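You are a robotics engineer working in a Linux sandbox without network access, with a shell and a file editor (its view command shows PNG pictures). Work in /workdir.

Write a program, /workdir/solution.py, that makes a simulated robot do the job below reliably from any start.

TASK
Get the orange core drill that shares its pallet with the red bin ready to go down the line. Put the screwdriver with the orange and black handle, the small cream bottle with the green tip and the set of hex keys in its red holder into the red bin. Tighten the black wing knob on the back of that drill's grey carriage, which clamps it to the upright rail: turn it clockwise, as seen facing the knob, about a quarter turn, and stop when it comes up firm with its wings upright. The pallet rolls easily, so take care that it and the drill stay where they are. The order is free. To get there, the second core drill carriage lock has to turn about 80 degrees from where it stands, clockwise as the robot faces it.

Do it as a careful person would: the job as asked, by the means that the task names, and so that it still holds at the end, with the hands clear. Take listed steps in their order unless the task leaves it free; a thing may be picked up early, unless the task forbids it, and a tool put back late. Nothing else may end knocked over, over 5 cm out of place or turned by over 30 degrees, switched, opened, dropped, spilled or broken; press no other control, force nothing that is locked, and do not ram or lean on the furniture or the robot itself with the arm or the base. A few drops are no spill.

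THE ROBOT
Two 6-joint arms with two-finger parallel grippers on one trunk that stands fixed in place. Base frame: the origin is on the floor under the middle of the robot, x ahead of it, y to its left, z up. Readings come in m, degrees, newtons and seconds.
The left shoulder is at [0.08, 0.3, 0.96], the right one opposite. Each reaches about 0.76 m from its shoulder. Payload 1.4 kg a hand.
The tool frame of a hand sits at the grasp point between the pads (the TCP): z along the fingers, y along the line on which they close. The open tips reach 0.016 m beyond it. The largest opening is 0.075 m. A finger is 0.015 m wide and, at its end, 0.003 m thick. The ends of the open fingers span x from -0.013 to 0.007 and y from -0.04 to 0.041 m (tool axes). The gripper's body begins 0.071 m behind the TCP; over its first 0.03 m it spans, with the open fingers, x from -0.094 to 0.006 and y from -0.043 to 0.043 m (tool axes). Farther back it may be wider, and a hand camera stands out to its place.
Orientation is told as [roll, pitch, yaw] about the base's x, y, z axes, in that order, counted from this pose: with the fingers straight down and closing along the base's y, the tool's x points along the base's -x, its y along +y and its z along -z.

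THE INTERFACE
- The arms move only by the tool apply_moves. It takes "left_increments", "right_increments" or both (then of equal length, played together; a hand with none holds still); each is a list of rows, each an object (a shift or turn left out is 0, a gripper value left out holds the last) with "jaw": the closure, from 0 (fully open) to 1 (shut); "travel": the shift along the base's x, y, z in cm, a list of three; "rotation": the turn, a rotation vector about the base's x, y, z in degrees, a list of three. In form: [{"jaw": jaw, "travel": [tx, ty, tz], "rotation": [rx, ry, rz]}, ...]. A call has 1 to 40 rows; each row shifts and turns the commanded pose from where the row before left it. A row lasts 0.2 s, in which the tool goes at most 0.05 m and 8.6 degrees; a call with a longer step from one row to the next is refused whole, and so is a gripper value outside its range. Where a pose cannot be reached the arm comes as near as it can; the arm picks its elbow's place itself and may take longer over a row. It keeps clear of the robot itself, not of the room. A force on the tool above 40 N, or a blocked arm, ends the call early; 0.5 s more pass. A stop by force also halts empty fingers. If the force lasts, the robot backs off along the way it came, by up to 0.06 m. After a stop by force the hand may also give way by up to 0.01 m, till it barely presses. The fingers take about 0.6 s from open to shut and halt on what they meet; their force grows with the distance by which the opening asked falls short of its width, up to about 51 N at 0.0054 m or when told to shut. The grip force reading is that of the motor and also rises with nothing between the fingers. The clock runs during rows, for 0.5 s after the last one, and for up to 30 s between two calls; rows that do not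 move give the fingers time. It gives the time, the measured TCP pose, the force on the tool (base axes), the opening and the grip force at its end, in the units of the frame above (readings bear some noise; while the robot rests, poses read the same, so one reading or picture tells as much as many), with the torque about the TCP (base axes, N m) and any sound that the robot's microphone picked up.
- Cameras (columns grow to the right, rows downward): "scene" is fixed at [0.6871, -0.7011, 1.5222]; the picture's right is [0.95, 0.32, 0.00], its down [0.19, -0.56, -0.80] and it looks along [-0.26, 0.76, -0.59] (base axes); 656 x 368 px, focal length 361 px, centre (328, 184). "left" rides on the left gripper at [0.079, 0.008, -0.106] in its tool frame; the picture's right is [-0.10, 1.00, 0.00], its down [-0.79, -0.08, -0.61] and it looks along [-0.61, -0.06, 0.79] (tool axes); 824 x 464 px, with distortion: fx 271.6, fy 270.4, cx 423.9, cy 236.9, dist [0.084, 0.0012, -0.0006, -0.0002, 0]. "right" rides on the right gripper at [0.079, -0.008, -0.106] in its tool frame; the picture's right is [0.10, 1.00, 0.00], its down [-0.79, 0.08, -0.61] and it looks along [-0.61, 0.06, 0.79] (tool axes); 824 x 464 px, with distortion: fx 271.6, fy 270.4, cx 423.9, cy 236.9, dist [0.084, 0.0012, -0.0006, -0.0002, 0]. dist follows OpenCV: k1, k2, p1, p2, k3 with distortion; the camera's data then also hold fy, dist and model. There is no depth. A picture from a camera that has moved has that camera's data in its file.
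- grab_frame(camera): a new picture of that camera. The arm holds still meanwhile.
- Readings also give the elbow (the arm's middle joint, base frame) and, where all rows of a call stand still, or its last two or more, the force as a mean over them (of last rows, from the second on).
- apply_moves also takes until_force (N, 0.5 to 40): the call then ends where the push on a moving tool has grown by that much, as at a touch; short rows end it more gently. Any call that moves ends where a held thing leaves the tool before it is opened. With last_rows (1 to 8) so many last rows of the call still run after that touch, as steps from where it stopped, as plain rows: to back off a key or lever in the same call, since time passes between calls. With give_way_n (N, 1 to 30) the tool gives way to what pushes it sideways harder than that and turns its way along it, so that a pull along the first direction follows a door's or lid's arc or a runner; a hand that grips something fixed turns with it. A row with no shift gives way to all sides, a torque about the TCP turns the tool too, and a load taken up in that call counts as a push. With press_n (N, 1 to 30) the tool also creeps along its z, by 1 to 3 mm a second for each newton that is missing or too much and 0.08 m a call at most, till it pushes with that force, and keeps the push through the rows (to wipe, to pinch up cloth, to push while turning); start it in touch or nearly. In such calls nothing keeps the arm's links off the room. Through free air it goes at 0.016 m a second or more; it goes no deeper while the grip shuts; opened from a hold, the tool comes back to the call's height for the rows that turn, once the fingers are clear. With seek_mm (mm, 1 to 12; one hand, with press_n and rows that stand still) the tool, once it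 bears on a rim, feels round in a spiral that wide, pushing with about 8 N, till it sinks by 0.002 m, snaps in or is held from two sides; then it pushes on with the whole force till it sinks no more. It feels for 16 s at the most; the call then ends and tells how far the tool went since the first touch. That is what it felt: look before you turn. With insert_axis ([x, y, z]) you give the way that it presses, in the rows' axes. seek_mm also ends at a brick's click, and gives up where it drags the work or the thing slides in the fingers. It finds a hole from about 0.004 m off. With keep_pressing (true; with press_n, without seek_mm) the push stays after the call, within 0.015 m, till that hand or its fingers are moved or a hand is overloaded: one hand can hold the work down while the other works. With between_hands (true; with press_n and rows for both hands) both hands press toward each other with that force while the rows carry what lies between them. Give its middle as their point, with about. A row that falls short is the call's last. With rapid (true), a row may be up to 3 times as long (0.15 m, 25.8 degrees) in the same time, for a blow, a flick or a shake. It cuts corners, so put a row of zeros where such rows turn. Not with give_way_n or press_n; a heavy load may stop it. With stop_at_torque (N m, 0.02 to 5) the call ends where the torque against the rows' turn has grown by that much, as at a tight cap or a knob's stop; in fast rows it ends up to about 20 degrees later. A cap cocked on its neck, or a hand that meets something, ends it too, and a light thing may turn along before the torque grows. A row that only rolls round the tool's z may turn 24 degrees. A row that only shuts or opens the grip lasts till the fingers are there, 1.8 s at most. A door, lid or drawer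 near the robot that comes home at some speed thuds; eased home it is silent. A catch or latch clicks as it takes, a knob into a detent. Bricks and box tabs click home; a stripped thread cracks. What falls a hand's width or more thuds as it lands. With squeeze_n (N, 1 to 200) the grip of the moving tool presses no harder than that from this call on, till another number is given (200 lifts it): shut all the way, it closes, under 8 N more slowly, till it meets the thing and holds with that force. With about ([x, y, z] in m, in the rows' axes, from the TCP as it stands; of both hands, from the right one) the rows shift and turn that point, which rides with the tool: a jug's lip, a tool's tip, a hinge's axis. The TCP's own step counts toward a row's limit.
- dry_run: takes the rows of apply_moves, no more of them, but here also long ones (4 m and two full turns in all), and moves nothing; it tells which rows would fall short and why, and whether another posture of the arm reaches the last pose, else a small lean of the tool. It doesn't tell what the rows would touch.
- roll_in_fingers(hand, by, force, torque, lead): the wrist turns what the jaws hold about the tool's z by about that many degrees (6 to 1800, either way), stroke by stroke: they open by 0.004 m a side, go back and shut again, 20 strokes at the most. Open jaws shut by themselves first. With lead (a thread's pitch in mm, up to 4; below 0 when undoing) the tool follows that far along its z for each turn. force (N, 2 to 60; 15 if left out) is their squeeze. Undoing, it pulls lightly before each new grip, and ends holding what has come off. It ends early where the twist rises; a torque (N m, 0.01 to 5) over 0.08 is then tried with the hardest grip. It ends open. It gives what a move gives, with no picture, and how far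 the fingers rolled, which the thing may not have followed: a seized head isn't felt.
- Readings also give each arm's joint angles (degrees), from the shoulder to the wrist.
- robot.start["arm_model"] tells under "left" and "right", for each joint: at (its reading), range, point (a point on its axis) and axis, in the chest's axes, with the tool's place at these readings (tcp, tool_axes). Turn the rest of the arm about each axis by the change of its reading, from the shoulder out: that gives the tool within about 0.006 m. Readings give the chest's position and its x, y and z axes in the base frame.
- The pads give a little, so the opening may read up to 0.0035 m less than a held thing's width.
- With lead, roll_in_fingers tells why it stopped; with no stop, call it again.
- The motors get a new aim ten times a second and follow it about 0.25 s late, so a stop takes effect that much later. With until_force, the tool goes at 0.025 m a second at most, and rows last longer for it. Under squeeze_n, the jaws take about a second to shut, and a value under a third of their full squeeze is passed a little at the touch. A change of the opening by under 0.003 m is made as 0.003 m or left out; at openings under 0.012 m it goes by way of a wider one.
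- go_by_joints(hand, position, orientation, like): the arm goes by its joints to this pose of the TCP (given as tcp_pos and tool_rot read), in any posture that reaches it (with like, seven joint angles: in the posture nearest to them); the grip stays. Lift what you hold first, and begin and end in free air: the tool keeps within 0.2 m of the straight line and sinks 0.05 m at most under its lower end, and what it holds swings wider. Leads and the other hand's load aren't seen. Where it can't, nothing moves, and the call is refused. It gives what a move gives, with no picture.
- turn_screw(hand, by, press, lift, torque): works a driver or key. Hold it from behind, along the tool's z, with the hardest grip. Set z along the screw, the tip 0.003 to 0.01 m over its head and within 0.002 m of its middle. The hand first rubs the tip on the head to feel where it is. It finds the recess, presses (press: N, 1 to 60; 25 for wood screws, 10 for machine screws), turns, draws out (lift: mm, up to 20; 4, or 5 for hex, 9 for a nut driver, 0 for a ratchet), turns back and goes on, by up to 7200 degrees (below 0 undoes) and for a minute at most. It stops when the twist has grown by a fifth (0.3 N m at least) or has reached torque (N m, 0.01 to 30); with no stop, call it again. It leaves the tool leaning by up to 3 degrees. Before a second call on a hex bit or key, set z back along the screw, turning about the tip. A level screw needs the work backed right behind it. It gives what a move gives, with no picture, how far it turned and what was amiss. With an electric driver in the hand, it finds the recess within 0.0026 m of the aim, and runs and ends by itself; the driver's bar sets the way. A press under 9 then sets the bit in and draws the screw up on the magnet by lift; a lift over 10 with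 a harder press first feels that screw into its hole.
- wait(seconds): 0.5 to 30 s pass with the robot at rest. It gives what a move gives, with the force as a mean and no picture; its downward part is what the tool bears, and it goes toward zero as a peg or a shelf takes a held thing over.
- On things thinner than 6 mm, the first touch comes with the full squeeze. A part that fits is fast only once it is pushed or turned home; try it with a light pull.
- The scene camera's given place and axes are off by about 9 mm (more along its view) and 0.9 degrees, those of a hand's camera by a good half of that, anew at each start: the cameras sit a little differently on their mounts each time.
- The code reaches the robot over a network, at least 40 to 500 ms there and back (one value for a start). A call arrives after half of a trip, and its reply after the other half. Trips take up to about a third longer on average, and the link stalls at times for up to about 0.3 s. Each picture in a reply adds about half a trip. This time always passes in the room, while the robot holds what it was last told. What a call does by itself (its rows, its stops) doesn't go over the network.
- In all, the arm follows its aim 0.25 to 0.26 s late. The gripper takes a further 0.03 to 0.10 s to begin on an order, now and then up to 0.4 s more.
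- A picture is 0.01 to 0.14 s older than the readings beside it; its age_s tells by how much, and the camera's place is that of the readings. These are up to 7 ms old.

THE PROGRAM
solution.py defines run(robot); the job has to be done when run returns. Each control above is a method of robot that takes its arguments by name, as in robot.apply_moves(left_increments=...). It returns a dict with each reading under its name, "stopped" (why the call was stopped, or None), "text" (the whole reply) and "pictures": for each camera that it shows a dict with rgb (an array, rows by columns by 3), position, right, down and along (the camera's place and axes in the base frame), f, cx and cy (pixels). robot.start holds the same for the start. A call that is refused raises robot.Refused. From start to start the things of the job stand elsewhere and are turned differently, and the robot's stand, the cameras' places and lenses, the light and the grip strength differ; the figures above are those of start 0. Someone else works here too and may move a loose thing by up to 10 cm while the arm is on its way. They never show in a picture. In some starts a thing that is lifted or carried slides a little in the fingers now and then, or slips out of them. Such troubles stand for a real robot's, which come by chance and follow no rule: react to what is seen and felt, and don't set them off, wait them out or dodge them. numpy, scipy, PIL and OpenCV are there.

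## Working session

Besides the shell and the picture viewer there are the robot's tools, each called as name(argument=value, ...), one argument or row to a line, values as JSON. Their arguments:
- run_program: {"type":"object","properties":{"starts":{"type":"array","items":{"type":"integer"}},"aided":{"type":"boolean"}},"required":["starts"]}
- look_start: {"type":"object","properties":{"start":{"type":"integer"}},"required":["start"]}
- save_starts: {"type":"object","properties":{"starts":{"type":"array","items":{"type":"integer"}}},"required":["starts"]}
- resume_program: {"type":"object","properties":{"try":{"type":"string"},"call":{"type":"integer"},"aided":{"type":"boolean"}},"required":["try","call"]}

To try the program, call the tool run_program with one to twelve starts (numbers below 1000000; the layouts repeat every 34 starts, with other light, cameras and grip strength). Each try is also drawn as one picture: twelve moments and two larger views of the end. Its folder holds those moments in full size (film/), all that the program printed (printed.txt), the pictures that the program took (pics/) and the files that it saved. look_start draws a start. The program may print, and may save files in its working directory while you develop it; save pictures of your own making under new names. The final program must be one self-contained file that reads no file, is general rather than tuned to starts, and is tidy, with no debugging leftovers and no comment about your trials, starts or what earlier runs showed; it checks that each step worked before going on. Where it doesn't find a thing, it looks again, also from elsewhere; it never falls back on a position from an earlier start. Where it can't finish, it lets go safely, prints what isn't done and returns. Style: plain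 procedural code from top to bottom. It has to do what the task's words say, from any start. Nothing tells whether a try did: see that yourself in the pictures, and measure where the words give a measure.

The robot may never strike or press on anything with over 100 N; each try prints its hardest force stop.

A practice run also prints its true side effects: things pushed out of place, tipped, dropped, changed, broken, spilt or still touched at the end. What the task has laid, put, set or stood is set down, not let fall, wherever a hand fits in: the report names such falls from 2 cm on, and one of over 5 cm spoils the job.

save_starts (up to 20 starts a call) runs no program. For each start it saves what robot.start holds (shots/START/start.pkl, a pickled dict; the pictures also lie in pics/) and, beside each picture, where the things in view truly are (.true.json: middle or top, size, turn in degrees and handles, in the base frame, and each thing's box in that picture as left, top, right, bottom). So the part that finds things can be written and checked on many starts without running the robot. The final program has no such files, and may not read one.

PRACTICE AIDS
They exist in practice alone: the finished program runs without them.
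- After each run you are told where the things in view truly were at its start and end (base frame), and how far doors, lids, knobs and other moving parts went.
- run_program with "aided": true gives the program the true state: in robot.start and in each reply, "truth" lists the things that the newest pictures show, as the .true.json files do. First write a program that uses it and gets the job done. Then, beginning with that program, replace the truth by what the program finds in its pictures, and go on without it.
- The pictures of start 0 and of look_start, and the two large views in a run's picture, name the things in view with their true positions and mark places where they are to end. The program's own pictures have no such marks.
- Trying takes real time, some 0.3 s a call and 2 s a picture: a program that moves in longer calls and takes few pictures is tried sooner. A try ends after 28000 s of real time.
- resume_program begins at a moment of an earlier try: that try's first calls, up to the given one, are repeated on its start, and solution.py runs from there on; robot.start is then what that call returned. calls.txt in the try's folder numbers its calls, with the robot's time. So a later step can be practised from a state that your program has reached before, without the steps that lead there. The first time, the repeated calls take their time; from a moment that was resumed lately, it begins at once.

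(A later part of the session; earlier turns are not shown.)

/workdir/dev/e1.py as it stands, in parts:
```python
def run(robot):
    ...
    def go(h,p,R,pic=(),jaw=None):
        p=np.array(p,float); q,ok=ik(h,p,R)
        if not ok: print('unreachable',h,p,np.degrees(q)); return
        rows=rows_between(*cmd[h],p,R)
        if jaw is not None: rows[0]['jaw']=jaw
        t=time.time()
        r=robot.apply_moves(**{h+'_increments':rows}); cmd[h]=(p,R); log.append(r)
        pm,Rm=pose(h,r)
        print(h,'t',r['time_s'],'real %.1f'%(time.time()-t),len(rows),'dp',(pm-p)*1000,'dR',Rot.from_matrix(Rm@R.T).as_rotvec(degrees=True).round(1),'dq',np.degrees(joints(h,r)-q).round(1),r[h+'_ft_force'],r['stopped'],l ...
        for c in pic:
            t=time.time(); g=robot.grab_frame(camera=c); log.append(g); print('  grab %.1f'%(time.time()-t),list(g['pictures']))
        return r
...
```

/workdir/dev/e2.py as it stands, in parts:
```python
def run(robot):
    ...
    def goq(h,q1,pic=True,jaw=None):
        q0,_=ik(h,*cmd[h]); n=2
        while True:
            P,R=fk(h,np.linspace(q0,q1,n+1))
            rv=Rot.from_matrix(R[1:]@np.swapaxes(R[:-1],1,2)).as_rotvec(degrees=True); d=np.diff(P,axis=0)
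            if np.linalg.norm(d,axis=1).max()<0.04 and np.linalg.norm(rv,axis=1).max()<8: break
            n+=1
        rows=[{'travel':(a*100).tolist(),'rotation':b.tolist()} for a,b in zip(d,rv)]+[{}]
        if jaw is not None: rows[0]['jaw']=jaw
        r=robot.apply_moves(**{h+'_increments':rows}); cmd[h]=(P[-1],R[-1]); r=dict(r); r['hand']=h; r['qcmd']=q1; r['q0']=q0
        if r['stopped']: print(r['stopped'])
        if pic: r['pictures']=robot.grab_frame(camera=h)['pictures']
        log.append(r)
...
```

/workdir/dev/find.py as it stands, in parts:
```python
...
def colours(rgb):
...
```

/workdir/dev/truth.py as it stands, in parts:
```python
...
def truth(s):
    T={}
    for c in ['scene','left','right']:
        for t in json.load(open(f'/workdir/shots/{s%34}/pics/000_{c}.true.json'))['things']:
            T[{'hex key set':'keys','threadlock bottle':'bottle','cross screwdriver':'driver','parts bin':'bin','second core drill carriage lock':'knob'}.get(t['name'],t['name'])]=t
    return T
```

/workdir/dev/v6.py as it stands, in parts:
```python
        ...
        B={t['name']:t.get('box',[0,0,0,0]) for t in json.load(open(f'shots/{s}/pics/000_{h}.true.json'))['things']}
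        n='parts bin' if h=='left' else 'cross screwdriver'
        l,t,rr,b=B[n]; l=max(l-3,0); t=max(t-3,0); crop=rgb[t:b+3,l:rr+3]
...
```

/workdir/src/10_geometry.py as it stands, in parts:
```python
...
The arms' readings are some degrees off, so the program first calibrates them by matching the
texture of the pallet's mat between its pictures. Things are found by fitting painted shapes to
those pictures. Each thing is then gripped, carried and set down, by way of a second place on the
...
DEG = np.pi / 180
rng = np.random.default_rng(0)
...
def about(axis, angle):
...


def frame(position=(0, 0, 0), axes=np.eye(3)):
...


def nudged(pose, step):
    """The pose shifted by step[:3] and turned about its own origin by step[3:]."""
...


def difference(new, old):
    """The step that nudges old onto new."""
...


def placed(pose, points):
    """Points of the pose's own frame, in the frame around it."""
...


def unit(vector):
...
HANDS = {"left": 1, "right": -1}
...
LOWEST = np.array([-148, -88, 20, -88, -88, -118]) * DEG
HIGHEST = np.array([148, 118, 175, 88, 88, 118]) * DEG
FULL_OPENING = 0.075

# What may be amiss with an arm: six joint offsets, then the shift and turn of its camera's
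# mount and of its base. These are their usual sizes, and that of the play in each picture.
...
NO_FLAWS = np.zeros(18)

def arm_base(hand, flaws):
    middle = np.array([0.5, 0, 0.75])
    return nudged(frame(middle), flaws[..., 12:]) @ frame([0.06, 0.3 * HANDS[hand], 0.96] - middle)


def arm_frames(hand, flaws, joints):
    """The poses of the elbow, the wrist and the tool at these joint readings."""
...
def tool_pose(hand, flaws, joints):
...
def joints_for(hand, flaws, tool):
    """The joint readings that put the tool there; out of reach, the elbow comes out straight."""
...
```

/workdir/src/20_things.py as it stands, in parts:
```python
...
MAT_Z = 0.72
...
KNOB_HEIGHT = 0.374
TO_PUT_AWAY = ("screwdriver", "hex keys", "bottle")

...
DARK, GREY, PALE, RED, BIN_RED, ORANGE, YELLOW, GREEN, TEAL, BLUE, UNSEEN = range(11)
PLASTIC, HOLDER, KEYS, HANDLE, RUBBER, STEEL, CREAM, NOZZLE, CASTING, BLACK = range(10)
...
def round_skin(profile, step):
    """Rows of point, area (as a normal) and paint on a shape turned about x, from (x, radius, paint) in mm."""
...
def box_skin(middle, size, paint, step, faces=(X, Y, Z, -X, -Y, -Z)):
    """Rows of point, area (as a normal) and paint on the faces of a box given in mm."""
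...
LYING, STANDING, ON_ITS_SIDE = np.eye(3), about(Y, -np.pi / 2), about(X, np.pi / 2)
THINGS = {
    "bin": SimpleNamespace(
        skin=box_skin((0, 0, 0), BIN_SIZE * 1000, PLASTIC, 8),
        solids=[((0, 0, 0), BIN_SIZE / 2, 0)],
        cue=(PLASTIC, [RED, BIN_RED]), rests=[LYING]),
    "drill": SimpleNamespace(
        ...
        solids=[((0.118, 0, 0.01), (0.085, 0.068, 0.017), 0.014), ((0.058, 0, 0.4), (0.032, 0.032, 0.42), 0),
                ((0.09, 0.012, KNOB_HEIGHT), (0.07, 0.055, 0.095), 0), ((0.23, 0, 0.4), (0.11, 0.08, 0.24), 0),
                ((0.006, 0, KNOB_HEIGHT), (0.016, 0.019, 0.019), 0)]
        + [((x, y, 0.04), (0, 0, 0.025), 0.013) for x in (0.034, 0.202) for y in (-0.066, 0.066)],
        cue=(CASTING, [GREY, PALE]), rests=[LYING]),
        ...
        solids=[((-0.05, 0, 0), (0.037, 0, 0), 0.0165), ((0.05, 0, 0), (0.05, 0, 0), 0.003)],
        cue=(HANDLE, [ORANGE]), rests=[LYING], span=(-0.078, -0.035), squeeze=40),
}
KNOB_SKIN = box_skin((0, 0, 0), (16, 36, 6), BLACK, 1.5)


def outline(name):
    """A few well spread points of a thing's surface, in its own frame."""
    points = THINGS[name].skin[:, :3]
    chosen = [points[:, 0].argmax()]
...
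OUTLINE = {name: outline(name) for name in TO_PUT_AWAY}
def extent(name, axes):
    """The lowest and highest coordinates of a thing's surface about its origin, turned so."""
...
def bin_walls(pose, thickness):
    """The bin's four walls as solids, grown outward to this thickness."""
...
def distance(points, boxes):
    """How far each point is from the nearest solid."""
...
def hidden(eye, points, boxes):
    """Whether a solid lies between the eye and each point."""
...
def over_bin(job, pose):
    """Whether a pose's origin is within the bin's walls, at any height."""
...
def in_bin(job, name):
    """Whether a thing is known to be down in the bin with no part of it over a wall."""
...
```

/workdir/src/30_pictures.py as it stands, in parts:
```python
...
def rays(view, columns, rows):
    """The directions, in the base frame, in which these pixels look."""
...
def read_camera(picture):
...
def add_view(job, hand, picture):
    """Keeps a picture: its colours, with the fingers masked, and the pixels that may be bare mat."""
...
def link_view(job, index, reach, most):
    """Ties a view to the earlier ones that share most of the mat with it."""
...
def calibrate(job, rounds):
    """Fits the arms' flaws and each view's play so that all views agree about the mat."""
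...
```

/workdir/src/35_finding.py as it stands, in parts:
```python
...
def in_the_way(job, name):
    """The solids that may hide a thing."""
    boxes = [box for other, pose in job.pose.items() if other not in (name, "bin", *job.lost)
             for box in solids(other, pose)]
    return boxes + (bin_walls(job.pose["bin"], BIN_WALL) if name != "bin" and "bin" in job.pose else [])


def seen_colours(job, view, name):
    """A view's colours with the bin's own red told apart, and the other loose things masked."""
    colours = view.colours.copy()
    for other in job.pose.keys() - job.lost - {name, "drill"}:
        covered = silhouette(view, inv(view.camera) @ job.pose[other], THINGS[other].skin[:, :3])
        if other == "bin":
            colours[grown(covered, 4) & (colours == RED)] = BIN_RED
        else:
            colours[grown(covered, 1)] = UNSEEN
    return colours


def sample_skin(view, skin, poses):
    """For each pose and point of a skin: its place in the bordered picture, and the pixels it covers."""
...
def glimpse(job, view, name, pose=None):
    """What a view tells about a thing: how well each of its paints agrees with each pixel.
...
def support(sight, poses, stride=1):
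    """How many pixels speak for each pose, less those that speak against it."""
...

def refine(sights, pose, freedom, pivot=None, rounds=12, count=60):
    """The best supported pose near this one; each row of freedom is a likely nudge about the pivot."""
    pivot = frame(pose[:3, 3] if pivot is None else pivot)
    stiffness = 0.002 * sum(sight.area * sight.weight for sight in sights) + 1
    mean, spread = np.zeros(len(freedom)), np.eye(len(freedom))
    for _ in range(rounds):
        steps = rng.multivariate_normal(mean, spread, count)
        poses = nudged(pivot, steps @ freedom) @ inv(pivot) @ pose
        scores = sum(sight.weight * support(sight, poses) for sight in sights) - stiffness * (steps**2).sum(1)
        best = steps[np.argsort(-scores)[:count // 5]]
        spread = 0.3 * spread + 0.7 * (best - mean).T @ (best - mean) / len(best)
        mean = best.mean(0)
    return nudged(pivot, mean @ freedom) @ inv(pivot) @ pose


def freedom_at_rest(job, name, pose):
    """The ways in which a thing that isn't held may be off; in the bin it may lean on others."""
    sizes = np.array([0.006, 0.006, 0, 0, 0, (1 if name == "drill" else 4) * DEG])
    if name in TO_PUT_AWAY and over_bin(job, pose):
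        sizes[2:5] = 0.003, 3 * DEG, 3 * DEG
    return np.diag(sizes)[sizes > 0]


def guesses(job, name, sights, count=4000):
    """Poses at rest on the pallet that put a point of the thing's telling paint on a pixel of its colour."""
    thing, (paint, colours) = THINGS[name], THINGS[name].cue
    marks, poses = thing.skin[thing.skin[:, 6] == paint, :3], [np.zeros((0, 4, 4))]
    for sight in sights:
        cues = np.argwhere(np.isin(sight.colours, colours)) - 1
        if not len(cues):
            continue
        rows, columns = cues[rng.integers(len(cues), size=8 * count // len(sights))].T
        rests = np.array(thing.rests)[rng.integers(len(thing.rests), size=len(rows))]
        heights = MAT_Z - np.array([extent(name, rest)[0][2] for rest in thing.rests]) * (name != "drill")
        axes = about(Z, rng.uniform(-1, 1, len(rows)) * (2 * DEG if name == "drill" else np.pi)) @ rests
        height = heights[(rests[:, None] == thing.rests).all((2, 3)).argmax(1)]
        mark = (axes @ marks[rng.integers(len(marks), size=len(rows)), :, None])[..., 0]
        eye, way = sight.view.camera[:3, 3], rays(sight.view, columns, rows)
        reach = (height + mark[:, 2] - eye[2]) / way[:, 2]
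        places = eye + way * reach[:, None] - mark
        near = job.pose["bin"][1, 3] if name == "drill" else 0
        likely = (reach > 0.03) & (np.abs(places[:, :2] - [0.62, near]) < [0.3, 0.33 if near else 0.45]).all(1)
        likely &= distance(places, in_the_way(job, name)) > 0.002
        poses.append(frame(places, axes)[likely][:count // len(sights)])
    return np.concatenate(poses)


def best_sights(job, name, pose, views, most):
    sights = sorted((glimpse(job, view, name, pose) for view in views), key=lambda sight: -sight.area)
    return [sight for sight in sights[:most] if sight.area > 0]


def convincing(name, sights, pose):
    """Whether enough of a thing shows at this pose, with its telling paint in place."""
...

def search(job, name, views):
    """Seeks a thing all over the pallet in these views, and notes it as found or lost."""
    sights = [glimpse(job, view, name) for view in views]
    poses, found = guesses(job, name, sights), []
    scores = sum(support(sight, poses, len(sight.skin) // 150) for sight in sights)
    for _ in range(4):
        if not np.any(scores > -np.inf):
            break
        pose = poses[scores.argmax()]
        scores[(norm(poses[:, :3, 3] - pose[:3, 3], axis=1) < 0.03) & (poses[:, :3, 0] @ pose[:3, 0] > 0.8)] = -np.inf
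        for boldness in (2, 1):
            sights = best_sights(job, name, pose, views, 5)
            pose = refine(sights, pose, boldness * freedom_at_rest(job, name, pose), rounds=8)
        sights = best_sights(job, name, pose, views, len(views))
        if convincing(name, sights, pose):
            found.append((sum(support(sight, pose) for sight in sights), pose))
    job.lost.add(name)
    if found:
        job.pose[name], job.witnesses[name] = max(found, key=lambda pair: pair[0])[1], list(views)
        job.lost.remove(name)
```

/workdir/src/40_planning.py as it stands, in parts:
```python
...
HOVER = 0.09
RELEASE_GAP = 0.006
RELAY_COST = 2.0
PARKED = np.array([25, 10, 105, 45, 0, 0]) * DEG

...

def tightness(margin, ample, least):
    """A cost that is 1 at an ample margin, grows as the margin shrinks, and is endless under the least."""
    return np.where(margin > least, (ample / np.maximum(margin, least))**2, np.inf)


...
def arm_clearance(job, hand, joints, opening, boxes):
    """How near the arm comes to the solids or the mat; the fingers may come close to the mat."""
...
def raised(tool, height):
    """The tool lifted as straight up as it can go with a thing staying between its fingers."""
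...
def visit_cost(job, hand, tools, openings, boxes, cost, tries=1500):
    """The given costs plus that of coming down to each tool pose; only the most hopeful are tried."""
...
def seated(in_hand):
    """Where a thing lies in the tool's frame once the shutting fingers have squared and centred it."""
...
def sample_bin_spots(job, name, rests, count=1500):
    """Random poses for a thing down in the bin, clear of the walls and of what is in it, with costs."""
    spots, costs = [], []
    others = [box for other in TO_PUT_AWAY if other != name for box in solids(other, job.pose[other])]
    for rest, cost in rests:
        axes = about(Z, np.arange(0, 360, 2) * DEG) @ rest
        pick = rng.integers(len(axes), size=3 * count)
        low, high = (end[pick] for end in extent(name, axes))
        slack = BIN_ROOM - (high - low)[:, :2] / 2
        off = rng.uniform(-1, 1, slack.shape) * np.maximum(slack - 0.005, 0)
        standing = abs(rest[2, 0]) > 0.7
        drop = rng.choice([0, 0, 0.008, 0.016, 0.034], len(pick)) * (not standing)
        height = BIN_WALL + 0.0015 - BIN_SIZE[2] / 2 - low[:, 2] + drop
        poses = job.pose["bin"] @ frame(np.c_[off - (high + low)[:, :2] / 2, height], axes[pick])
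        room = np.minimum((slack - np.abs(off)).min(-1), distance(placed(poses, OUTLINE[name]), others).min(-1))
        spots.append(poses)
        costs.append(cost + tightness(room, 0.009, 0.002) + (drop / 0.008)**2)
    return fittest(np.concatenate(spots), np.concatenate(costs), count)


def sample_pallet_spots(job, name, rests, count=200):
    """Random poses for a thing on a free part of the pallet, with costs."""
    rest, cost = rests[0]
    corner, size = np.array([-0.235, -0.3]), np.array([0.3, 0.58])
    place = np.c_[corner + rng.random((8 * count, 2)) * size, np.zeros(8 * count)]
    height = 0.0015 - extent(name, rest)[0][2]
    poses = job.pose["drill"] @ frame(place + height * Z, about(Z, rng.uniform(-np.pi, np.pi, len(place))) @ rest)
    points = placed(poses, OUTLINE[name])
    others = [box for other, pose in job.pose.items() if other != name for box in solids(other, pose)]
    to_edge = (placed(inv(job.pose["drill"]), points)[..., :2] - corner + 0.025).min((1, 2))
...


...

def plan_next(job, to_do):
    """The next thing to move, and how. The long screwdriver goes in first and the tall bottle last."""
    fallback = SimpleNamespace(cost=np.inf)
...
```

```bash
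cd /workdir && python - <<'E'
p='/workdir/src/20_things.py'; s=open(p).read()
s=s.replace('''        cue=(HANDLE, [ORANGE]), rests=[LYING], span=(-0.078, -0.035), squeeze=40),
}
KNOB_SKIN = box_skin((0, 0, 0), (16, 36, 6), BLACK, 1.5)
''','''        cue=(HANDLE, [ORANGE]), rests=[LYING], span=(-0.078, -0.035), squeeze=40),
    "knob": SimpleNamespace(
        skin=np.vstack([box_skin((0, 0, 0), (16, 36, 6), BLACK, 1.2),
                        round_skin([(8, 3, BLACK), (20, 3, BLACK)], 1.2)]),
        solids=[((0.006, 0, 0), (0.016, 0.019, 0.019), 0)],
        cue=(BLACK, [DARK])),
}
''')
s=s.replace('''(0.11, 0.08, 0.24), 0),
                ((0.006, 0, KNOB_HEIGHT), (0.016, 0.019, 0.019), 0)]
''','''(0.11, 0.08, 0.24), 0)]
''').replace("((0.09, 0.012, KNOB_HEIGHT), (0.07, 0.055, 0.095), 0)","((0.092, 0.012, KNOB_HEIGHT), (0.07, 0.055, 0.095), 0)")
open(p,'w').write(s)

p='/workdir/src/35_finding.py'; s=open(p).read()
s=s.replace('''    colours = view.colours.copy()
    for other in job.pose.keys() - job.lost - {name, "drill"}:''','''    colours = view.colours.copy()
    if name == "knob":
        away = norm(job.pose["drill"][:3, 3] + KNOB_HEIGHT * Z - view.camera[:3, 3])
        window = np.ones((int(0.013 * view.lens[0] / max(away, 0.1)) * 2 + 1,) * 2)
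        darker = cv2.morphologyEx(view.shade, cv2.MORPH_BLACKHAT, window) > 0.45
        return np.where(colours == UNSEEN, UNSEEN, np.where(darker, DARK, PALE))
    for other in job.pose.keys() - job.lost - {name, "drill", "knob"}:''')
s=s.replace('''    """A view's colours with the bin's own red told apart, and the other loose things masked."""''','''    """A view's colours with the bin's own red told apart, and the other loose things masked.

    For the knob, dark is whatever is thin and darker than its surroundings.
    """''')
s=s.replace('''    """The solids that may hide a thing."""
''','''    """The solids that may hide a thing."""
    if name == "knob":
        return []
''')
a=s.index('def freedom_at_rest'); b=s.index('def guesses')
s=s[:a]+'''def freedom(job, name, pose):
    """The ways in which a thing may be off its pose, as rows of likely nudges."""
    shifts, turns = 0.006 * np.array([X, Y]), 4 * DEG * np.array([Z])
    if name == job.held:
        axes = tool_now(job, job.holder)[:3, :3].T
        shifts, turns = axes * [[0.004], [0.0005], [0.004]], axes * [[0.3 * DEG], [3 * DEG], [0.3 * DEG]]
    elif name == "knob":
        shifts, turns = 0.004 * np.eye(3), 5 * DEG * pose[:3, :1].T
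    elif name == "drill":
        turns = turns / 6
    elif name != "bin" and over_bin(job, pose):
        shifts, turns = 0.004 * np.eye(3), 3 * DEG * np.eye(3)
    elif pose[2, 0] > 0.7:
        turns = turns[:0]
    return np.vstack([np.pad(shifts, ((0, 0), (0, 3))), np.pad(turns, ((0, 0), (3, 0)))])


'''+s[b:]
s=s.replace("def refine(sights, pose, freedom, pivot=None, rounds=12, count=60):","def refine(sights, pose, nudges, rounds=12, count=60):")
a=s.index('    """The best supported pose near this one'); b=s.index('def freedom(')
s=s[:a]+'''    """The best supported pose near this one, by mixing the given likely nudges."""
    stiffness = 0.002 * sum(sight.area * sight.weight for sight in sights) + 1
    mean, spread = np.zeros(len(nudges)), np.eye(len(nudges))
    for _ in range(rounds):
        steps = rng.multivariate_normal(mean, spread, count)
        poses = nudged(pose, steps @ nudges)
        scores = sum(sight.weight * support(sight, poses) for sight in sights) - stiffness * (steps**2).sum(1)
        best = steps[np.argsort(-scores)[:count // 5]]
        spread = 0.3 * spread + 0.7 * (best - mean).T @ (best - mean) / len(best)
        mean = best.mean(0)
    return nudged(pose, mean @ nudges)


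'''+s[b:]
a=s.index('def guesses'); b=s.index('def best_sights')
s=s[:a]+'''def guesses(job, name, sights, count=4000):
    """Poses at rest on the pallet that put a point of the thing's telling paint on a pixel of its colour."""
    if name == "knob":
        steps = rng.normal(size=(count, 6)) * [0.012, 0.008, 0.004, 10 * DEG, 0, 0]
        return job.pose["drill"] @ nudged(frame(KNOB_HEIGHT * Z), steps)
    thing, (paint, colours) = THINGS[name], THINGS[name].cue
    marks, poses = thing.skin[thing.skin[:, 6] == paint, :3], [np.zeros((0, 4, 4))]
    heights = MAT_Z - extent(name, np.array(thing.rests))[0][:, 2] * (name != "drill")
    # The right drill is the one on the bin's pallet, and it faces the robot.
    middle, half, swivel = (job.pose["bin"][1, 3], 0.33, 2 * DEG) if name == "drill" else (0, 0.45, np.pi)
    for sight in sights:
        cues = np.argwhere(np.isin(sight.colours, colours)) - 1
        if not len(cues):
            continue
        rows, columns = rng.choice(cues, 8 * count // len(sights)).T
        rest = rng.integers(len(heights), size=len(rows))
        axes = about(Z, rng.uniform(-swivel, swivel, len(rows))) @ np.array(thing.rests)[rest]
        mark = np.einsum("nij,nj->ni", axes, rng.choice(marks, len(rows)))
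        eye, way = sight.view.camera[:3, 3], rays(sight.view, columns, rows)
        reach = (heights[rest] + mark[:, 2] - eye[2]) / way[:, 2]
        places = eye + way * reach[:, None] - mark
        likely = ((reach > 0.03) & (np.abs(places[:, :2] - [0.62, middle]) < [0.3, half]).all(1)
                  & (distance(places, in_the_way(job, name)) > 0.002))
        poses.append(frame(places, axes)[likely][:count // len(sights)])
    return np.concatenate(poses)


'''+s[b:]
a=s.index('def search')
s=s[:a]+'''def search(job, name, views):
    """Seeks a thing all over the pallet in these views; whether it was found."""
    sights = [glimpse(job, view, name) for view in views]
    poses, found = guesses(job, name, sights), []
    scores = sum(support(sight, poses, len(sight.skin) // 150) for sight in sights)
    while np.any(scores > -np.inf) and len(found) < 4:
        pose = poses[scores.argmax()]
        alike = norm(poses[:, :3, 3] - pose[:3, 3], axis=1) < 0.03
        scores[alike & ((poses[:, :3, 0] @ pose[:3, 0] > 0.8))] = -np.inf
        for boldness in (2, 1):
            pose = refine(best_sights(job, name, pose, views, 5), pose, boldness * freedom(job, name, pose), 8)
        sights = best_sights(job, name, pose, views, len(views))
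        found.append((convincing(name, sights, pose) and sum(support(sight, pose) for sight in sights), pose))
    score, pose = max(found, key=lambda pair: pair[0], default=(0, None))
    if score:
        job.pose[name], job.witnesses[name] = pose, list(views)
        job.lost.discard(name)
    return bool(score)


def displacement(name, new, old):
    """How far a thing's ends lie from where they were."""
    low, high = extent(name, np.eye(3))
    ends = np.outer([low[0], high[0]], X)
    return norm(placed(new, ends) - placed(old, ends), axis=1).max()


def follow(job, name, view):
    """Brings a thing's pose up to date with a new view, in which it may have moved or be gone."""
    pose = job.pose[name]
    newest = glimpse(job, view, name, pose)
    if newest.area < max(150, 0.15 * sample_skin(view, THINGS[name].skin, pose)[1].sum()):
        return
    alone = refine([newest], pose, freedom(job, name, pose))
    before, after = support(newest, np.array([pose, alone])) / newest.area
    if name == job.held:
        job.pose[name] = alone if after > 0.2 else pose
    elif before < 0.25 and search(job, name, [view]):
        return
    elif after < 0:
        job.lost.add(name)
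    elif after > before + 0.05 and displacement(name, alone, pose) > 0.02 * norm((pose - view.camera)[:3, 3]):
        job.pose[name], job.witnesses[name] = alone, [view]
    else:
        earlier = best_sights(job, name, pose, job.witnesses[name][-14:], 3)
        newest.weight = 3
        job.pose[name] = refine([newest] + earlier, alone, freedom(job, name, pose) / 2, 8)
        job.witnesses[name] = [sight.view for sight in earlier] + [view]
'''
s=s.replace('''def displacement(name, new, old):''','''def displacement(name, new, old):''')
open(p,'w').write(s)

p='/workdir/src/40_planning.py'; s=open(p).read()
a=s.index('PARKED ='); b=s.index('def tightness')
s=s[:a]+'''TRUNK = (frame([0.02, 0, 0.87]), np.array([0.12, 0.42, 0.04]), 0)
WHERE_THINGS_MAY_BE = (frame([0.65, 0, MAT_Z]), np.array([0.3, 0.5, 0.125]), 0)
WHERE_DRILLS_MAY_BE = (frame([0.86, 0, 1.1]), np.array([0.3, 1.0, 0.5]), 0)


def other_hand(hand):
    return "left" if hand == "right" else "right"


def tool_now(job, hand):
    return tool_pose(hand, job.flaws[hand], job.joints[hand])


def obstacles(job, hand, without=(), into_bin=False):
    """The solids that a hand has to keep clear of; the other arm counts as parked."""
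    other = other_hand(hand)
    elbow, _, tool = arm_frames(other, job.flaws[other], mirrored(other, PARKED))
    boxes = [TRUNK, (tool @ frame([-0.01, 0, -0.125]), np.array([0.125, 0.055, 0.145]), 0),
             (elbow @ frame([-0.04, 0, 0.12]), np.array([0, 0, 0.14]), 0.06)]
    for name, pose in job.pose.items():
        if name == "bin" and into_bin:
            boxes += bin_walls(pose, 0.025)
        elif name not in (*without, *job.lost, job.held):
            boxes += solids(name, pose)
    return boxes + [WHERE_DRILLS_MAY_BE] * ("drill" in job.lost)


'''+s[b:]
s=s.replace('''for other in TO_PUT_AWAY if other != name for box in solids(other, job.pose[other])]''','''for other in set(TO_PUT_AWAY) - job.lost - {name} for box in solids(other, job.pose[other])]''')
s=s.replace('''for other, pose in job.pose.items() if other != name for box in solids(other, pose)]''','''for other in job.pose.keys() - job.lost - {name} for box in solids(other, job.pose[other])]''')
open(p,'w').write(s)

p='/workdir/src/10_geometry.py'; s=open(p).read()
s=s.replace('''FULL_OPENING = 0.075
''','''FULL_OPENING = 0.075
PARKED = (25, 10, 105, 45, 0, 0)
''').replace('''def arm_base(''','''def mirrored(hand, degrees):
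    """Joint angles given in degrees for the left arm, for either arm."""
    return np.array(degrees) * DEG * np.where([1, 0, 0, 0, 1, 1], HANDS[hand], 1)


def arm_base(''')
open(p,'w').write(s)
E
cat > src/50_moving.py <<'E'
# ---------------------------------------------------------------- moving and looking

# How far each joint stays behind its aim, by friction.
FRICTION = np.array([0.28, 0.85, 0.4, 0.25, 0.35, 0.33]) * DEG


class Setback(Exception):
    """A step didn't work; the job goes on from a fresh look."""


def read_tool(reply, hand):
    axes = Rotation.from_euler("xyz", reply[hand + "_tool_rot"], degrees=True).as_matrix()
    return frame(reply[hand + "_tcp_pos"], axes * [-1, 1, -1])


def note_readings(job, reply):
    for hand in HANDS:
        job.joints[hand] = joints_for(hand, NO_FLAWS, read_tool(reply, hand))
        job.opening[hand] = reply[hand + "_grip_width"]
    if job.held:
        job.pose[job.held] = tool_now(job, job.holder) @ job.grip


def send(job, hand, rows, **options):
    """Runs rows on one arm; why they were stopped, or None."""
    reply = job.robot.apply_moves(**{hand + "_increments": rows}, **options)
    note_readings(job, reply)
    if reply["stopped"]:
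        job.aim[hand] = job.joints[hand]
    return reply["stopped"]


def rows_along(hand, aims, pace):
    """Even rows along a line of joint aims, and the aim at the end of each."""
    dense = np.vstack([np.linspace(a, b, 12, endpoint=False) for a, b in zip(aims, aims[1:])] + [aims[-1]])
    tools = tool_pose(hand, NO_FLAWS, dense)
    steps = difference(tools[1:], tools[:-1])
    lengths = np.maximum(norm(steps[:, :3], axis=1) / 0.042, norm(steps[:, 3:], axis=1) / (7.5 * DEG))
    along = np.r_[0, np.cumsum(lengths + 1e-9)]
    marks = np.linspace(0, along[-1], int(along[-1] / pace) + 2)
    ends = np.transpose([np.interp(marks, along, joint) for joint in dense.T])
    tools = tool_pose(hand, NO_FLAWS, ends)
    return [{"travel": (100 * step[:3]).tolist(), "rotation": (step[3:] / DEG).tolist()}
            for step in difference(tools[1:], tools[:-1])], ends[1:]


def drive(job, hand, path, pace=1.0, friction=FRICTION, **options):
    """Leads an arm through joint waypoints, aiming ahead by the friction; why it was stopped, or None."""
    aims, last = [job.aim[hand]], job.joints[hand]
    for joints in path:
        lead = np.where(np.abs(joints - last) > 0.08 * DEG, friction * np.sign(joints - last), aims[-1] - last)
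        aims += [last + lead, joints + lead]
        last = joints
    rows, ends = rows_along(hand, aims, pace)
    for first in range(0, len(rows), 39):
        job.aim[hand] = ends[first:first + 39][-1]
        stopped = send(job, hand, rows[first:first + 39] + [{}], **options)
        if stopped:
            return stopped
    return None


def move(job, hand, path, pace=1.0):
    stopped = drive(job, hand, path, pace)
    if stopped:
        raise Setback(f"the {hand} arm was stopped: {stopped}")


def line_to(job, hand, tool):
    """Joint waypoints that take the tool straight to a pose, as far as the joints allow."""
    start = tool_now(job, hand)
    step = difference(tool, start)
    shares = np.linspace(0, 1, int(norm(step[:3]) / 0.02 + norm(step[3:]) / 0.15) + 2)[1:]
    path = joints_for(hand, job.flaws[hand], nudged(start, np.outer(shares, step)))
    return np.clip(path, LOWEST - DEG, HIGHEST + DEG)


def glide(job, hand, tool, pace=0.4, corrections=0):
    """Moves the tool straight to a pose, and then makes up for what it falls short."""
    path = line_to(job, hand, tool)
    move(job, hand, path, pace)
    for _ in range(corrections):
        error = difference(tool, tool_now(job, hand))
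        if norm(error[:3]) + 0.1 * norm(error[3:]) < 0.0022:
            break
        lead = (job.aim[hand] - job.joints[hand]) * np.sign(path[-1] - job.joints[hand])
        drive(job, hand, path[-1:], pace, np.clip(lead, 0.8 * FRICTION, 1.8 * FRICTION))


def way_clearance(job, hand, joints, boxes):
    """How near the arm and what it holds come to the solids."""
    room = arm_clearance(job, hand, joints, job.opening[hand], boxes)
    if job.held and job.holder == hand:
        load = placed(tool_pose(hand, job.flaws[hand], joints) @ job.grip, OUTLINE[job.held])
        room = np.minimum(room, np.minimum(distance(load, boxes), load[..., 2] - MAT_Z).min(-1))
    return room


def travel(job, hand, goal):
    """Takes an arm to these joints by the shortest of some ways that keep well clear of everything."""
    start, boxes = job.joints[hand], obstacles(job, hand) + [WHERE_THINGS_MAY_BE] * bool(job.lost - {"knob"})
    if np.abs(goal - start).max() < 1.5 * DEG:
        return
    ends = way_clearance(job, hand, np.array([start, goal]), boxes)
    bends = np.array([start + (goal - start) * share for share in (1 / 3, 2 / 3)])
    best, spread = None, np.array([15, 15, 15, 15, 12, 20]) * DEG
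    for count in (1, 120, 120, 120, 120):
        detours = rng.normal(size=(count, 2, 6)) * 0.7 + rng.normal(size=(count, 1, 6)) * 0.7
        detours *= spread * rng.random((count, 1, 1)) * (np.arange(count) > 0)[:, None, None]
        vias = np.clip(bends + detours, LOWEST + 3 * DEG, HIGHEST - 3 * DEG)
        corners = np.concatenate([np.tile(start, (count, 1, 1)), vias, np.tile(goal, (count, 1, 1))], 1)
        joints = np.linspace(corners[:, :-1], corners[:, 1:], 10, axis=2)
        lengths = norm(np.diff(corners, axis=1) * [1, 1, 1, 0.6, 0.5, 0.3], axis=2)
        room = way_clearance(job, hand, joints, boxes)
        costs = (lengths * (1 + np.mean((np.maximum(0.04 - room, 0) / 0.01)**2, 2))).sum(1)
        costs += 1e3 * np.maximum(min(0.015, ends.min() - 0.001) - room.min((1, 2)), 0)
        best = costs.argmin()
        bends = vias[best]
        if room[best].min() > 0.04:
            break
    if room[best].min() < min(0.004, ends.min() - 0.004):
        raise Setback(f"the {hand} arm has no clear way")
    move(job, hand, [*bends, goal], 0.8 if job.held else 1.0)


def park(job, hand):
    travel(job, hand, mirrored(hand, PARKED))


def set_opening(job, hand, opening, squeeze=200):
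    if opening == 0 or abs(opening - job.opening[hand]) > 0.003:
        send(job, hand, [{"jaw": float(np.clip(1 - opening / FULL_OPENING, 0, 1))}], squeeze_n=squeeze)


def snap(job, hand):
    return add_view(job, hand, job.robot.grab_frame(camera=hand)["pictures"][hand])


def look(job, hand):
    """Takes a picture, and brings the calibration and all loose things up to date with it."""
    view = snap(job, hand)
    link_view(job, len(job.views) - 1, 8, 6)
    calibrate(job, 2)
    if job.held:
        job.pose[job.held] = tool_now(job, job.holder) @ job.grip
    for name in ("bin", *TO_PUT_AWAY[::-1]):
        if name in job.lost:
            search(job, name, [view])
        else:
            follow(job, name, view)
    if job.held:
        job.grip = inv(tool_now(job, job.holder)) @ job.pose[job.held]
    return view
E
cat > src/60_job.py <<'E'
# ---------------------------------------------------------------- getting to know the pallet

# Joint angles for views of the pallet from many sides, all short of the drill and above the things.
SURVEY = ((-15, 18, 88, 77, -9, 69), (-34, 29, 61, 63, -31, 39), (-38, 35, 54, 66, -1, 82),
          (-27, 30, 81, 74, 1, -51), (-21, 19, 70, 63, 9, -84), (-10, 13, 120, -17, 38, -79),
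          (-3, 9, 145, -40, 25, -75))


def begin(robot):
    """All that is known about the job, as it stands at the start."""
    job = SimpleNamespace(
        robot=robot, joints={}, opening={}, mount={}, fit={}, flaws={}, calibrated=False, views=[],
        pose={}, witnesses={}, lost=set(THINGS), held=None, holder=None, grip=None,
        relays=dict.fromkeys(TO_PUT_AWAY, 0))
    note_readings(job, robot.start)
    job.aim = dict(job.joints)
    for hand in HANDS:
        picture = robot.start["pictures"][hand]
        job.mount[hand] = inv(read_tool(robot.start, hand)) @ read_camera(picture)
        job.fit[hand], job.flaws[hand] = NO_FLAWS, NO_FLAWS
        add_view(job, hand, picture)
    return job


def survey(job):
    """Looks over the pallet with both hands, calibrates the arms, and finds the things."""
    move(job, "right", [mirrored("right", PARKED)])
    for hand in HANDS:
        set_opening(job, hand, 0, 20)
        for degrees in SURVEY:
            travel(job, hand, mirrored(hand, degrees))
            snap(job, hand)
        park(job, hand)
    for reach in (20, 5):
        for index in range(len(job.views)):
            link_view(job, index, reach, 8)
        calibrate(job, 5)
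    job.calibrated = True
    seek_lost(job, job.views)


def seek_lost(job, views):
    for name in ("bin", "drill", "knob", *TO_PUT_AWAY[::-1]):
        guide = {"bin": None, "knob": "drill"}.get(name, "bin")
        if name in job.lost and guide not in job.lost:
            usable = [view for view in views if name != "knob" or faces_knob(job, view)]
            if usable and search(job, name, usable) and name == "knob":
                job.pose["drill"][:2, 3] = job.pose["knob"][:2, 3]


def faces_knob(job, view):
    return unit(job.pose["drill"][:3, 3] + KNOB_HEIGHT * Z - view.camera[:3, 3])[0] > 0.7


def look_around(job):
    """Looks for what is lost from one new place after another."""
    views = []
    for hand in HANDS:
        if job.lost:
            park(job, other_hand(hand))
            set_opening(job, hand, 0, 20)
        for degrees in SURVEY[::-1]:
            if job.lost:
                travel(job, hand, mirrored(hand, degrees + rng.uniform(-3, 3, 6)))
                views.append(look(job, hand))
                seek_lost(job, views)


# ---------------------------------------------------------------- putting things away

def rise(job, hand, pace=0.5):
    glide(job, hand, raised(tool_now(job, hand), HOVER), pace)


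def look_for_changes(job, hand):
    """Looks again, and gives the step up if something has been moved or is gone."""
    before, lost = dict(job.pose), set(job.lost)
    look(job, hand)
    for name in before.keys() - lost - {job.held}:
        if name in job.lost or displacement(name, job.pose[name], before[name]) > 0.015:
            raise Setback(f"the {name} is no longer where it was")


def check_hold(job):
    if job.opening[job.holder] < 0.015:
        raise Setback(f"the {job.held} has slipped out")


def pick_up(job, plan):
    name, hand = plan.name, plan.hand
    park(job, other_hand(hand))
    set_opening(job, hand, plan.opening)
    travel(job, hand, joints_for(hand, job.flaws[hand], raised(job.pose[name] @ inv(plan.grip), HOVER)))
    for height in (0.04, 0.0):
        look_for_changes(job, hand)
        glide(job, hand, raised(job.pose[name] @ inv(plan.grip), height), 0.35, 2 * (height == 0))
    look_for_changes(job, hand)
    if norm((tool_now(job, hand) @ plan.grip - job.pose[name])[:3, 3]) > 0.003:
        glide(job, hand, job.pose[name] @ inv(plan.grip), 0.2, 1)
    set_opening(job, hand, 0, THINGS[name].squeeze)
    if abs(job.opening[hand] - plan.width) > 0.008:
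        set_opening(job, hand, plan.opening)
        job.lost.add(name)
        raise Setback(f"the fingers missed the {name}")
    job.held, job.holder, job.grip = name, hand, seated(inv(tool_now(job, hand)) @ job.pose[name])
    job.taken_from = tool_now(job, hand) @ job.grip
    rise(job, hand)
    check_hold(job)


def carry(job, plan):
    hand = plan.hand
    for _ in range(5):
        travel(job, hand, joints_for(hand, job.flaws[hand], raised(plan.spot @ inv(job.grip), HOVER)))
        check_hold(job)
        look(job, hand)
        if "bin" in job.lost:
            raise Setback("the bin is no longer where it was")
        plan = plan_set_down(job, plan)
        if norm((raised(plan.spot @ inv(job.grip), HOVER) - tool_now(job, hand))[:3, 3]) < 0.02:
            return plan
    return plan


def set_down(job, plan):
    name, hand = plan.name, plan.hand
    glide(job, hand, raised(plan.spot @ inv(job.grip), 0.075), 0.35, 2)
    glide(job, hand, plan.spot @ inv(job.grip), 0.25, 1)
    check_hold(job)
    let_go(job)
    job.relays[name] += not plan.into_bin
    look(job, hand)


def let_go(job):
    name, hand = job.held, job.holder
    job.held, job.witnesses[name] = None, []
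    set_opening(job, hand, job.opening[hand] + 2 * RELEASE_GAP + 0.001)
    rise(job, hand, 0.4)


def recover(job):
    """Gets the hands free and clear of the pallet after a setback."""
    if job.held and job.opening[job.holder] < 0.015:
        job.lost.add(job.held)
        job.held = None
    for hand in HANDS:
        tool = tool_now(job, hand)
        if tool[2, 3] < MAT_Z + 0.15:
            drive(job, hand, line_to(job, hand, raised(tool, MAT_Z + 0.155 - tool[2, 3])), 0.4)


def still_out(job):
    return [name for name in TO_PUT_AWAY if "bin" in job.lost or not in_bin(job, name)]


def put_things_away(job):
    plan = None
    for _ in range(25):
        try:
            if not job.held:
                look_around(job)
                if job.lost & {"bin", "drill"}:
                    continue
                plan = plan_next(job, [name for name in still_out(job) if name not in job.lost])
                if plan is None:
                    return
                pick_up(job, plan)
            set_down(job, carry(job, plan))
        except Setback as setback:
            print(f"Trying again: {setback}.")
            recover(job)


def run(robot):
    job = begin(robot)
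    survey(job)
    put_things_away(job)
    for hand in HANDS:
        park(job, hand)
    for name in still_out(job):
        print(f"Not done: the {name} isn't in the bin.")
E
cat >> src/40_planning.py <<'E'


def plan_set_down(job, plan):
    """The plan with its spot fitted anew to how the thing now lies in the fingers."""
    name, hand = plan.name, plan.hand
    rests = [(plan.spot[:3, :3], 0)]
    spots = (sample_bin_spots(job, name, rests, 4000) if plan.into_bin
             else sample_pallet_spots(job, name, rests, 1500, plan.spot))
    tools = spots.pose @ inv(job.grip)
    change = difference(spots.pose, plan.spot)
    cost = spots.cost + (norm(change[:, :3], axis=1) / 0.03)**2 + (norm(change[:, 3:], axis=1) / (25 * DEG))**2
    cost = visit_cost(job, hand, tools, np.full(len(cost), plan.width + 2 * RELEASE_GAP),
                      obstacles(job, hand, [name], plan.into_bin), cost)
    if len(cost) and np.isfinite(cost.min()):
        plan.spot = spots.pose[cost.argmin()]
    return plan
E
python - <<'E'
p='/workdir/src/40_planning.py'; s=open(p).read()
s=s.replace("def sample_pallet_spots(job, name, rests, count=200):","def sample_pallet_spots(job, name, rests, count=200, near=None):")
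s=s.replace('''    points = placed(poses, OUTLINE[name])
    others''','''    if near is not None:
        poses = nudged(near, rng.normal(size=(count, 6)) * [0.015, 0.015, 0, 0, 0, 0.1] * rng.random((count, 1)))
    points = placed(poses, OUTLINE[name])
    others''')
open(p,'w').write(s)
E
cat > dev/hook.py <<'E'


# ================================================================ DEV HOOK
import pickle, time, traceback, copy
_L = open('log.txt', 'w'); _T0 = time.time(); _TR = {}; _J = [None]; _RGB = []; _NOW = [0]
np.set_printoptions(precision=1, suppress=True, linewidth=200)
_NAMES = {'hex key set': 'hex keys', 'threadlock bottle': 'bottle', 'cross screwdriver': 'screwdriver', 'parts bin': 'bin', 'second core drill carriage lock': 'knob'}
def _log(*a): print(f'[{_NOW[0]:5.0f}]', *a, file=_L, flush=True)
class _Robot:
    def __init__(s, r): s.r = r; s.start = r.start; s.Refused = r.Refused; s.n = 0; s._truth(r.start)
    def _truth(s, rep):
        _NOW[0] = rep.get('time_s', _NOW[0]) or _NOW[0]
        for t in rep.get('truth') or []:
            n = _NAMES.get(t['name'])
            if n:
                old = _TR.get(n); _TR[n] = t
                if old and n != getattr(_J[0], 'held', None) and (norm(np.subtract(old['centre'], t['centre'])) > 0.0025 or abs(old.get('now', 0) - t.get('now', 0)) > 0.5):
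                    _log('   TRUTH moved', n, np.subtract(t['centre'], old['centre']) * 1000, 'tilt', t.get('tilt'), t.get('now', ''))
    def __getattr__(s, k):
        def f(**kw):
            rep = getattr(s.r, k)(**kw); s.n += 1; s._truth(rep); s.last = rep
            if rep.get('stopped'): _log('   STOPPED', rep['stopped'])
            snd = [l for l in rep.get('text', '').split('\n') if 'sound' in l.lower() or 'heard' in l.lower()]
            if snd: _log('   ', snd)
            if k == 'grab_frame': _RGB.append(next(iter(rep['pictures'].values()))['rgb'])
            return rep
        return f
def _err(job, n):
    p = job.pose.get(n)
    if p is None or n in job.lost: return f'{n[:4]} LOST'
    yaw = np.degrees(np.arctan2(p[1, 0], p[0, 0])); t = _TR.get(n)
    if n == 'knob': yaw = np.degrees(np.arctan2(p[2, 1], p[1, 1]))
    if t is None: return f'{n[:4]} @{p[0,3]*1e3:.0f},{p[1,3]*1e3:.0f},{p[2,3]*1e3:.0f} {yaw:.0f}'
    e = (p[:3, 3] - t['centre']) * 1000
    a = yaw - (t['now'] - 90) if n == 'knob' else (yaw - t['yaw'] - 90 * (n == 'bin') + 90) % 180 - 90
    return f'{n[:4]} {e[0]:.0f},{e[1]:.0f},{e[2]:.0f}' + (f' {a:.1f}' if abs(p[2, 0]) < .7 else '')
def _overlay(job, view, rgb):
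    im = cv2.cvtColor(rgb, cv2.COLOR_RGB2BGR)
    col = {PLASTIC: (255, 255, 0), HOLDER: (255, 0, 255), KEYS: (0, 0, 0), HANDLE: (255, 0, 0), RUBBER: (0, 255, 255), STEEL: (0, 0, 255), CREAM: (255, 0, 0), NOZZLE: (255, 0, 255), CASTING: (0, 0, 255), BLACK: (0, 255, 0)}
    for n, p in job.pose.items():
        if n in job.lost: continue
        sk = THINGS[n].skin; sk = sk[~hidden(view.camera[:3, 3], placed(p, sk[:, :3]), in_the_way(job, n))]
        (r, c), w = sample_skin(view, sk, p); ok = (w > 0) & (r > 0) & (c > 0) & (r < 465) & (c < 825)
        for a, b, k in zip(r[ok], c[ok], sk[ok, 6]):
            if view.colours[a - 1, b - 1] != UNSEEN: im[a - 1:a + 1, b - 1:b + 1] = col[int(k)]
    return im
def _wrap(name, after=None, before=None):
    f = globals()[name]
    def g(*a, **k):
        if before: before(*a, **k)
        r = f(*a, **k)
        if after: after(r, *a, **k)
        return r
    globals()[name] = g
def _state(job): return ' | '.join(_err(job, n) for n in THINGS if n != 'drill')
def _after_look(view, job, hand, *a):
    i = len(job.views) - 1
    _log(f'look {i} {hand} links {len(view.links)} play {np.abs(view.play).max():.1f}:', _state(job), f'grip {job.grip[:3,3]*1000}' if job.held else '')
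    cv2.imwrite(f'look{i:03d}.jpg', _overlay(job, view, _RGB[-1]), [1, 88])
def _after_survey(r, job):
    _log('survey', [len(v.links) for v in job.views], _state(job), 'drill yaw', np.degrees(job.pose['drill'][1, 0]).round(1) if 'drill' in job.pose else None)
    for h in HANDS: _log('  fit', h, job.fit[h])
    cv2.imwrite('survey.jpg', np.vstack([np.hstack([_overlay(job, job.views[i + 2], _RGB[i]) for i in row]) for row in ((1, 4), (5, 8), (11, 12))]), [1, 85])
def _after_plan(p, job, *a):
    if p is None: return _log('PLAN none')
    tool = p.spot @ inv(p.grip)
    _log(f'PLAN call {job.robot.n} {p.name} {p.hand} bin={p.into_bin} cost {p.cost:.1f} tilt {np.degrees(np.arctan2(-tool[2,0],-tool[2,2])):.0f} open {p.opening*1000:.0f} spot', p.spot[:3, 3] * 1000, f'drop {(p.spot[2,3]+extent(p.name,p.spot[:3,:3])[0][2]-MAT_Z)*1000:.0f}')
def _after_glide(r, job, hand, tool, *a, **k):
    e = difference(tool_now(job, hand), tool); _log('  glide', hand, tool[:3, 3] * 1000, 'err', e[:3] * 1000, f'{np.degrees(norm(e[3:])):.1f}', 'F', job.robot.last.get(hand + '_ft_force'), f'w {job.opening[hand]*1000:.1f}')
_wrap('begin', lambda job, *a: _J.__setitem__(0, job)); _wrap('look', _after_look); _wrap('survey', _after_survey)
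_wrap('plan_next', _after_plan); _wrap('plan_set_down', _after_plan); _wrap('glide', _after_glide)
_wrap('set_opening', lambda r, job, hand, o, *a: _log(f'  jaw {hand} {o*1000:.0f} -> {job.opening[hand]*1000:.1f}'))
_wrap('search', lambda r, job, n, views: _log('  search', n, len(views), r) if job.calibrated and (r or len(views) > 1 or n not in job.lost) else None)
_wrap('recover', before=lambda job: _log('SETBACK call', job.robot.n, traceback.format_exc().strip().split('\n')[-1]))
_run = run
def run(robot):
    try:
        _run(_Robot(robot))
    except Exception:
        _log(traceback.format_exc()); print(traceback.format_exc()[-600:])
    job = _J[0]; _log('END', _state(job), f'real {time.time()-_T0:.0f} cpu {time.process_time():.0f} views {len(job.views)}')
    job.robot = None
    for v in job.views: v.texture = v.bare = None; v.shade = np.float16(v.shade)
    import gzip; pickle.dump(job, gzip.open('job.pkl.gz', 'wb', 1))
E
cat > dev/build.sh <<'E'
#!/bin/bash
cd /workdir; python - "$@" <<'P'
import glob,sys
s='\n\n\n'.join(open(f).read().strip('\n') for f in sorted(glob.glob('src/*.py')))+'\n'
if sys.argv[1:]: s+=''.join(open(f'dev/{a}.py').read() for a in sys.argv[1:])
open('solution.py','w').write(s); compile(s,'s','exec'); print(len(s.split('\n')),'lines')
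P
E
chmod +x dev/build.sh; dev/build.sh hook
```

```text
1385 lines
```

```bash
cd /workdir && wc -l src/*
```

```text
  159 src/10_geometry.py
  167 src/20_things.py
  173 src/30_pictures.py
  190 src/35_finding.py
  268 src/40_planning.py
  153 src/50_moving.py
  182 src/60_job.py
 1292 total
```

run_program(
  starts=[0,2],
  aided=true,
)

```text
start 0: the program ran to its end; ended at 325 s after 170 calls; force stops 0; side effects: none; picture: runs/008_start0/film.png
truly, at the start (base frame, m): hex key set middle [0.468, -0.037, 0.734], turned 58.0 degrees; parts bin middle [0.555, 0.209, 0.755], turned -98.0 degrees; threadlock bottle middle [0.561, -0.041, 0.782], turned -147.0 degrees; cross screwdriver middle [0.491, -0.221, 0.735], turned 136.0 degrees; second core drill carriage lock middle [0.654, 0.008, 1.094], turned to 90.0 degrees (shut 0.0, open 180.0); conveyor roller middle [0.745, 0.285, 0.637], turned to -0.0 degrees (shut 0.0, open 360.0); conveyor roller middle [0.745, -0.34, 0.637], turned to 0.0 degrees (shut 0.0, open 360.0); conveyor roller middle [0.745, -0.215, 0.637], turned to -0.0 degrees (shut 0.0, open 360.0); conveyor roller middle [0.745, 0.412, 0.637], turned to -0.0 degrees (shut 0.0, open 360.0); conveyor roller middle [0.745, 0.16, 0.637], turned to -0.0 degrees (shut 0.0, open 360.0)
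truly, at the end (base frame, m): hex key set middle [0.509, 0.218, 0.746], turned 71.0 degrees; parts bin middle [0.556, 0.212, 0.755], turned -98.0 degrees; threadlock bottle middle [0.631, 0.203, 0.743], turned 6.0 degrees; cross screwdriver middle [0.546, 0.223, 0.739], turned 137.0 degrees; second core drill carriage lock middle [0.654, 0.01, 1.093], turned to 90.0 degrees (shut 0.0, open 180.0); third core drill carriage lock middle [0.684, 0.669, 1.09], turned to 0.0 degrees (shut 0.0, open 180.0); core drill middle [0.8, 0.665, 1.13], turned -2.0 degrees
truly, parts that move: second core drill carriage lock turns from 0 (shut) to 180 (open) degrees: 90 at the start, 90 to 90 on the way, 90 at the end; conveyor roller turns from 0 (shut) to 360 (open) degrees: -0 at the start, -0 to 4.7 on the way, 4.7 at the end; conveyor roller turns from 0 (shut) to 360 (open) degrees: 0 at the start, 0 to 0 on the way, 0 at the end; conveyor roller turns from 0 (shut) to 360 (open) degrees: -0 at the start, -0 to 3.3 on the way, 3.3 at the end; conveyor roller turns from 0 (shut) to 360 (open) degrees: -0 at the start, -0 to -0 on the way, -0 at the end; conveyor roller turns from 0 (shut) to 360 (open) degrees: -0 at the start, -0 to 4.7 on the way, 4.7 at the end; second core drill feed shaft turns from 0 (shut) to 360 (open) degrees: 1.3 at the start, 1.3 to 4.6 on the way, 4.6 at the end; second core drill switch turns from -25 (shut) to 25 (open) degrees: -25 at the start, -25 to -25 on the way, -25 at the end
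Trying again: the screwdriver is no longer where it was.
Trying again: the bottle is no longer where it was.
Trying again: the bottle is no longer where it was.
Not done: the screwdriver isn't in the bin.
Not done: the hex keys isn't in the bin.
Not done: the bottle isn't in the bin.

start 2: the program ran to its end; ended at 334 s after 179 calls; force stops 0; side effects: none; picture: runs/008_start2/film.png
truly, at the start (base frame, m): hex key set middle [0.598, -0.003, 0.734], turned -24.0 degrees; parts bin middle [0.558, 0.133, 0.755], turned -91.0 degrees; threadlock bottle middle [0.495, -0.013, 0.782], turned 129.0 degrees; cross screwdriver middle [0.536, -0.22, 0.735], turned 118.0 degrees; second core drill carriage lock middle [0.704, -0.042, 1.094], turned to 90.0 degrees (shut 0.0, open 180.0)
truly, at the end (base frame, m): hex key set middle [0.516, 0.181, 0.782], turned -76.0 degrees; parts bin middle [0.56, 0.139, 0.755], turned -91.0 degrees; threadlock bottle middle [0.592, 0.12, 0.786], turned 155.0 degrees; cross screwdriver middle [0.565, 0.149, 0.739], turned 28.0 degrees; second core drill carriage lock middle [0.705, -0.037, 1.093], turned to 90.0 degrees (shut 0.0, open 180.0)
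truly, parts that move: second core drill carriage lock turns from 0 (shut) to 180 (open) degrees: 90 at the start, 90 to 90 on the way, 90 at the end; second core drill feed shaft turns from 0 (shut) to 360 (open) degrees: 1.3 at the start, 1.3 to 4.2 on the way, 4.2 at the end; second core drill switch turns from -25 (shut) to 25 (open) degrees: -25 at the start, -25 to -25 on the way, -25 at the end; second core drill carriage slides from 0 (shut) to 256 (open) mm: -0.3 at the start, -1 to -0.3 on the way, -1 at the end; second pallet turntable turns from 0 (shut) to 360 (open) degrees: -0 at the start, -0.6 to -0 on the way, -0.6 at the end; third core drill carriage lock turns from 0 (shut) to 180 (open) degrees: 0 at the start, 0 to 0 on the way, 0 at the end; conveyor roller turns from 0 (shut) to 360 (open) degrees: -0 at the start, -0 to 8.9 on the way, 8.9 at the end; conveyor roller turns from 0 (shut) to 360 (open) degrees: -0 at the start, -0 to 8.9 on the way, 8.9 at the end
Trying again: the hex keys is no longer where it was.
Trying again: the bottle is no longer where it was.
Trying again: the bin is no longer where it was.
Trying again: the screwdriver is no longer where it was.
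Trying again: the hex keys is no longer where it was.
Trying again: the bin is no longer where it was.
Trying again: the screwdriver is no longer where it was.
Trying again: the hex keys is no longer where it was.
Trying again: the screwdriver is no longer where it was.
```

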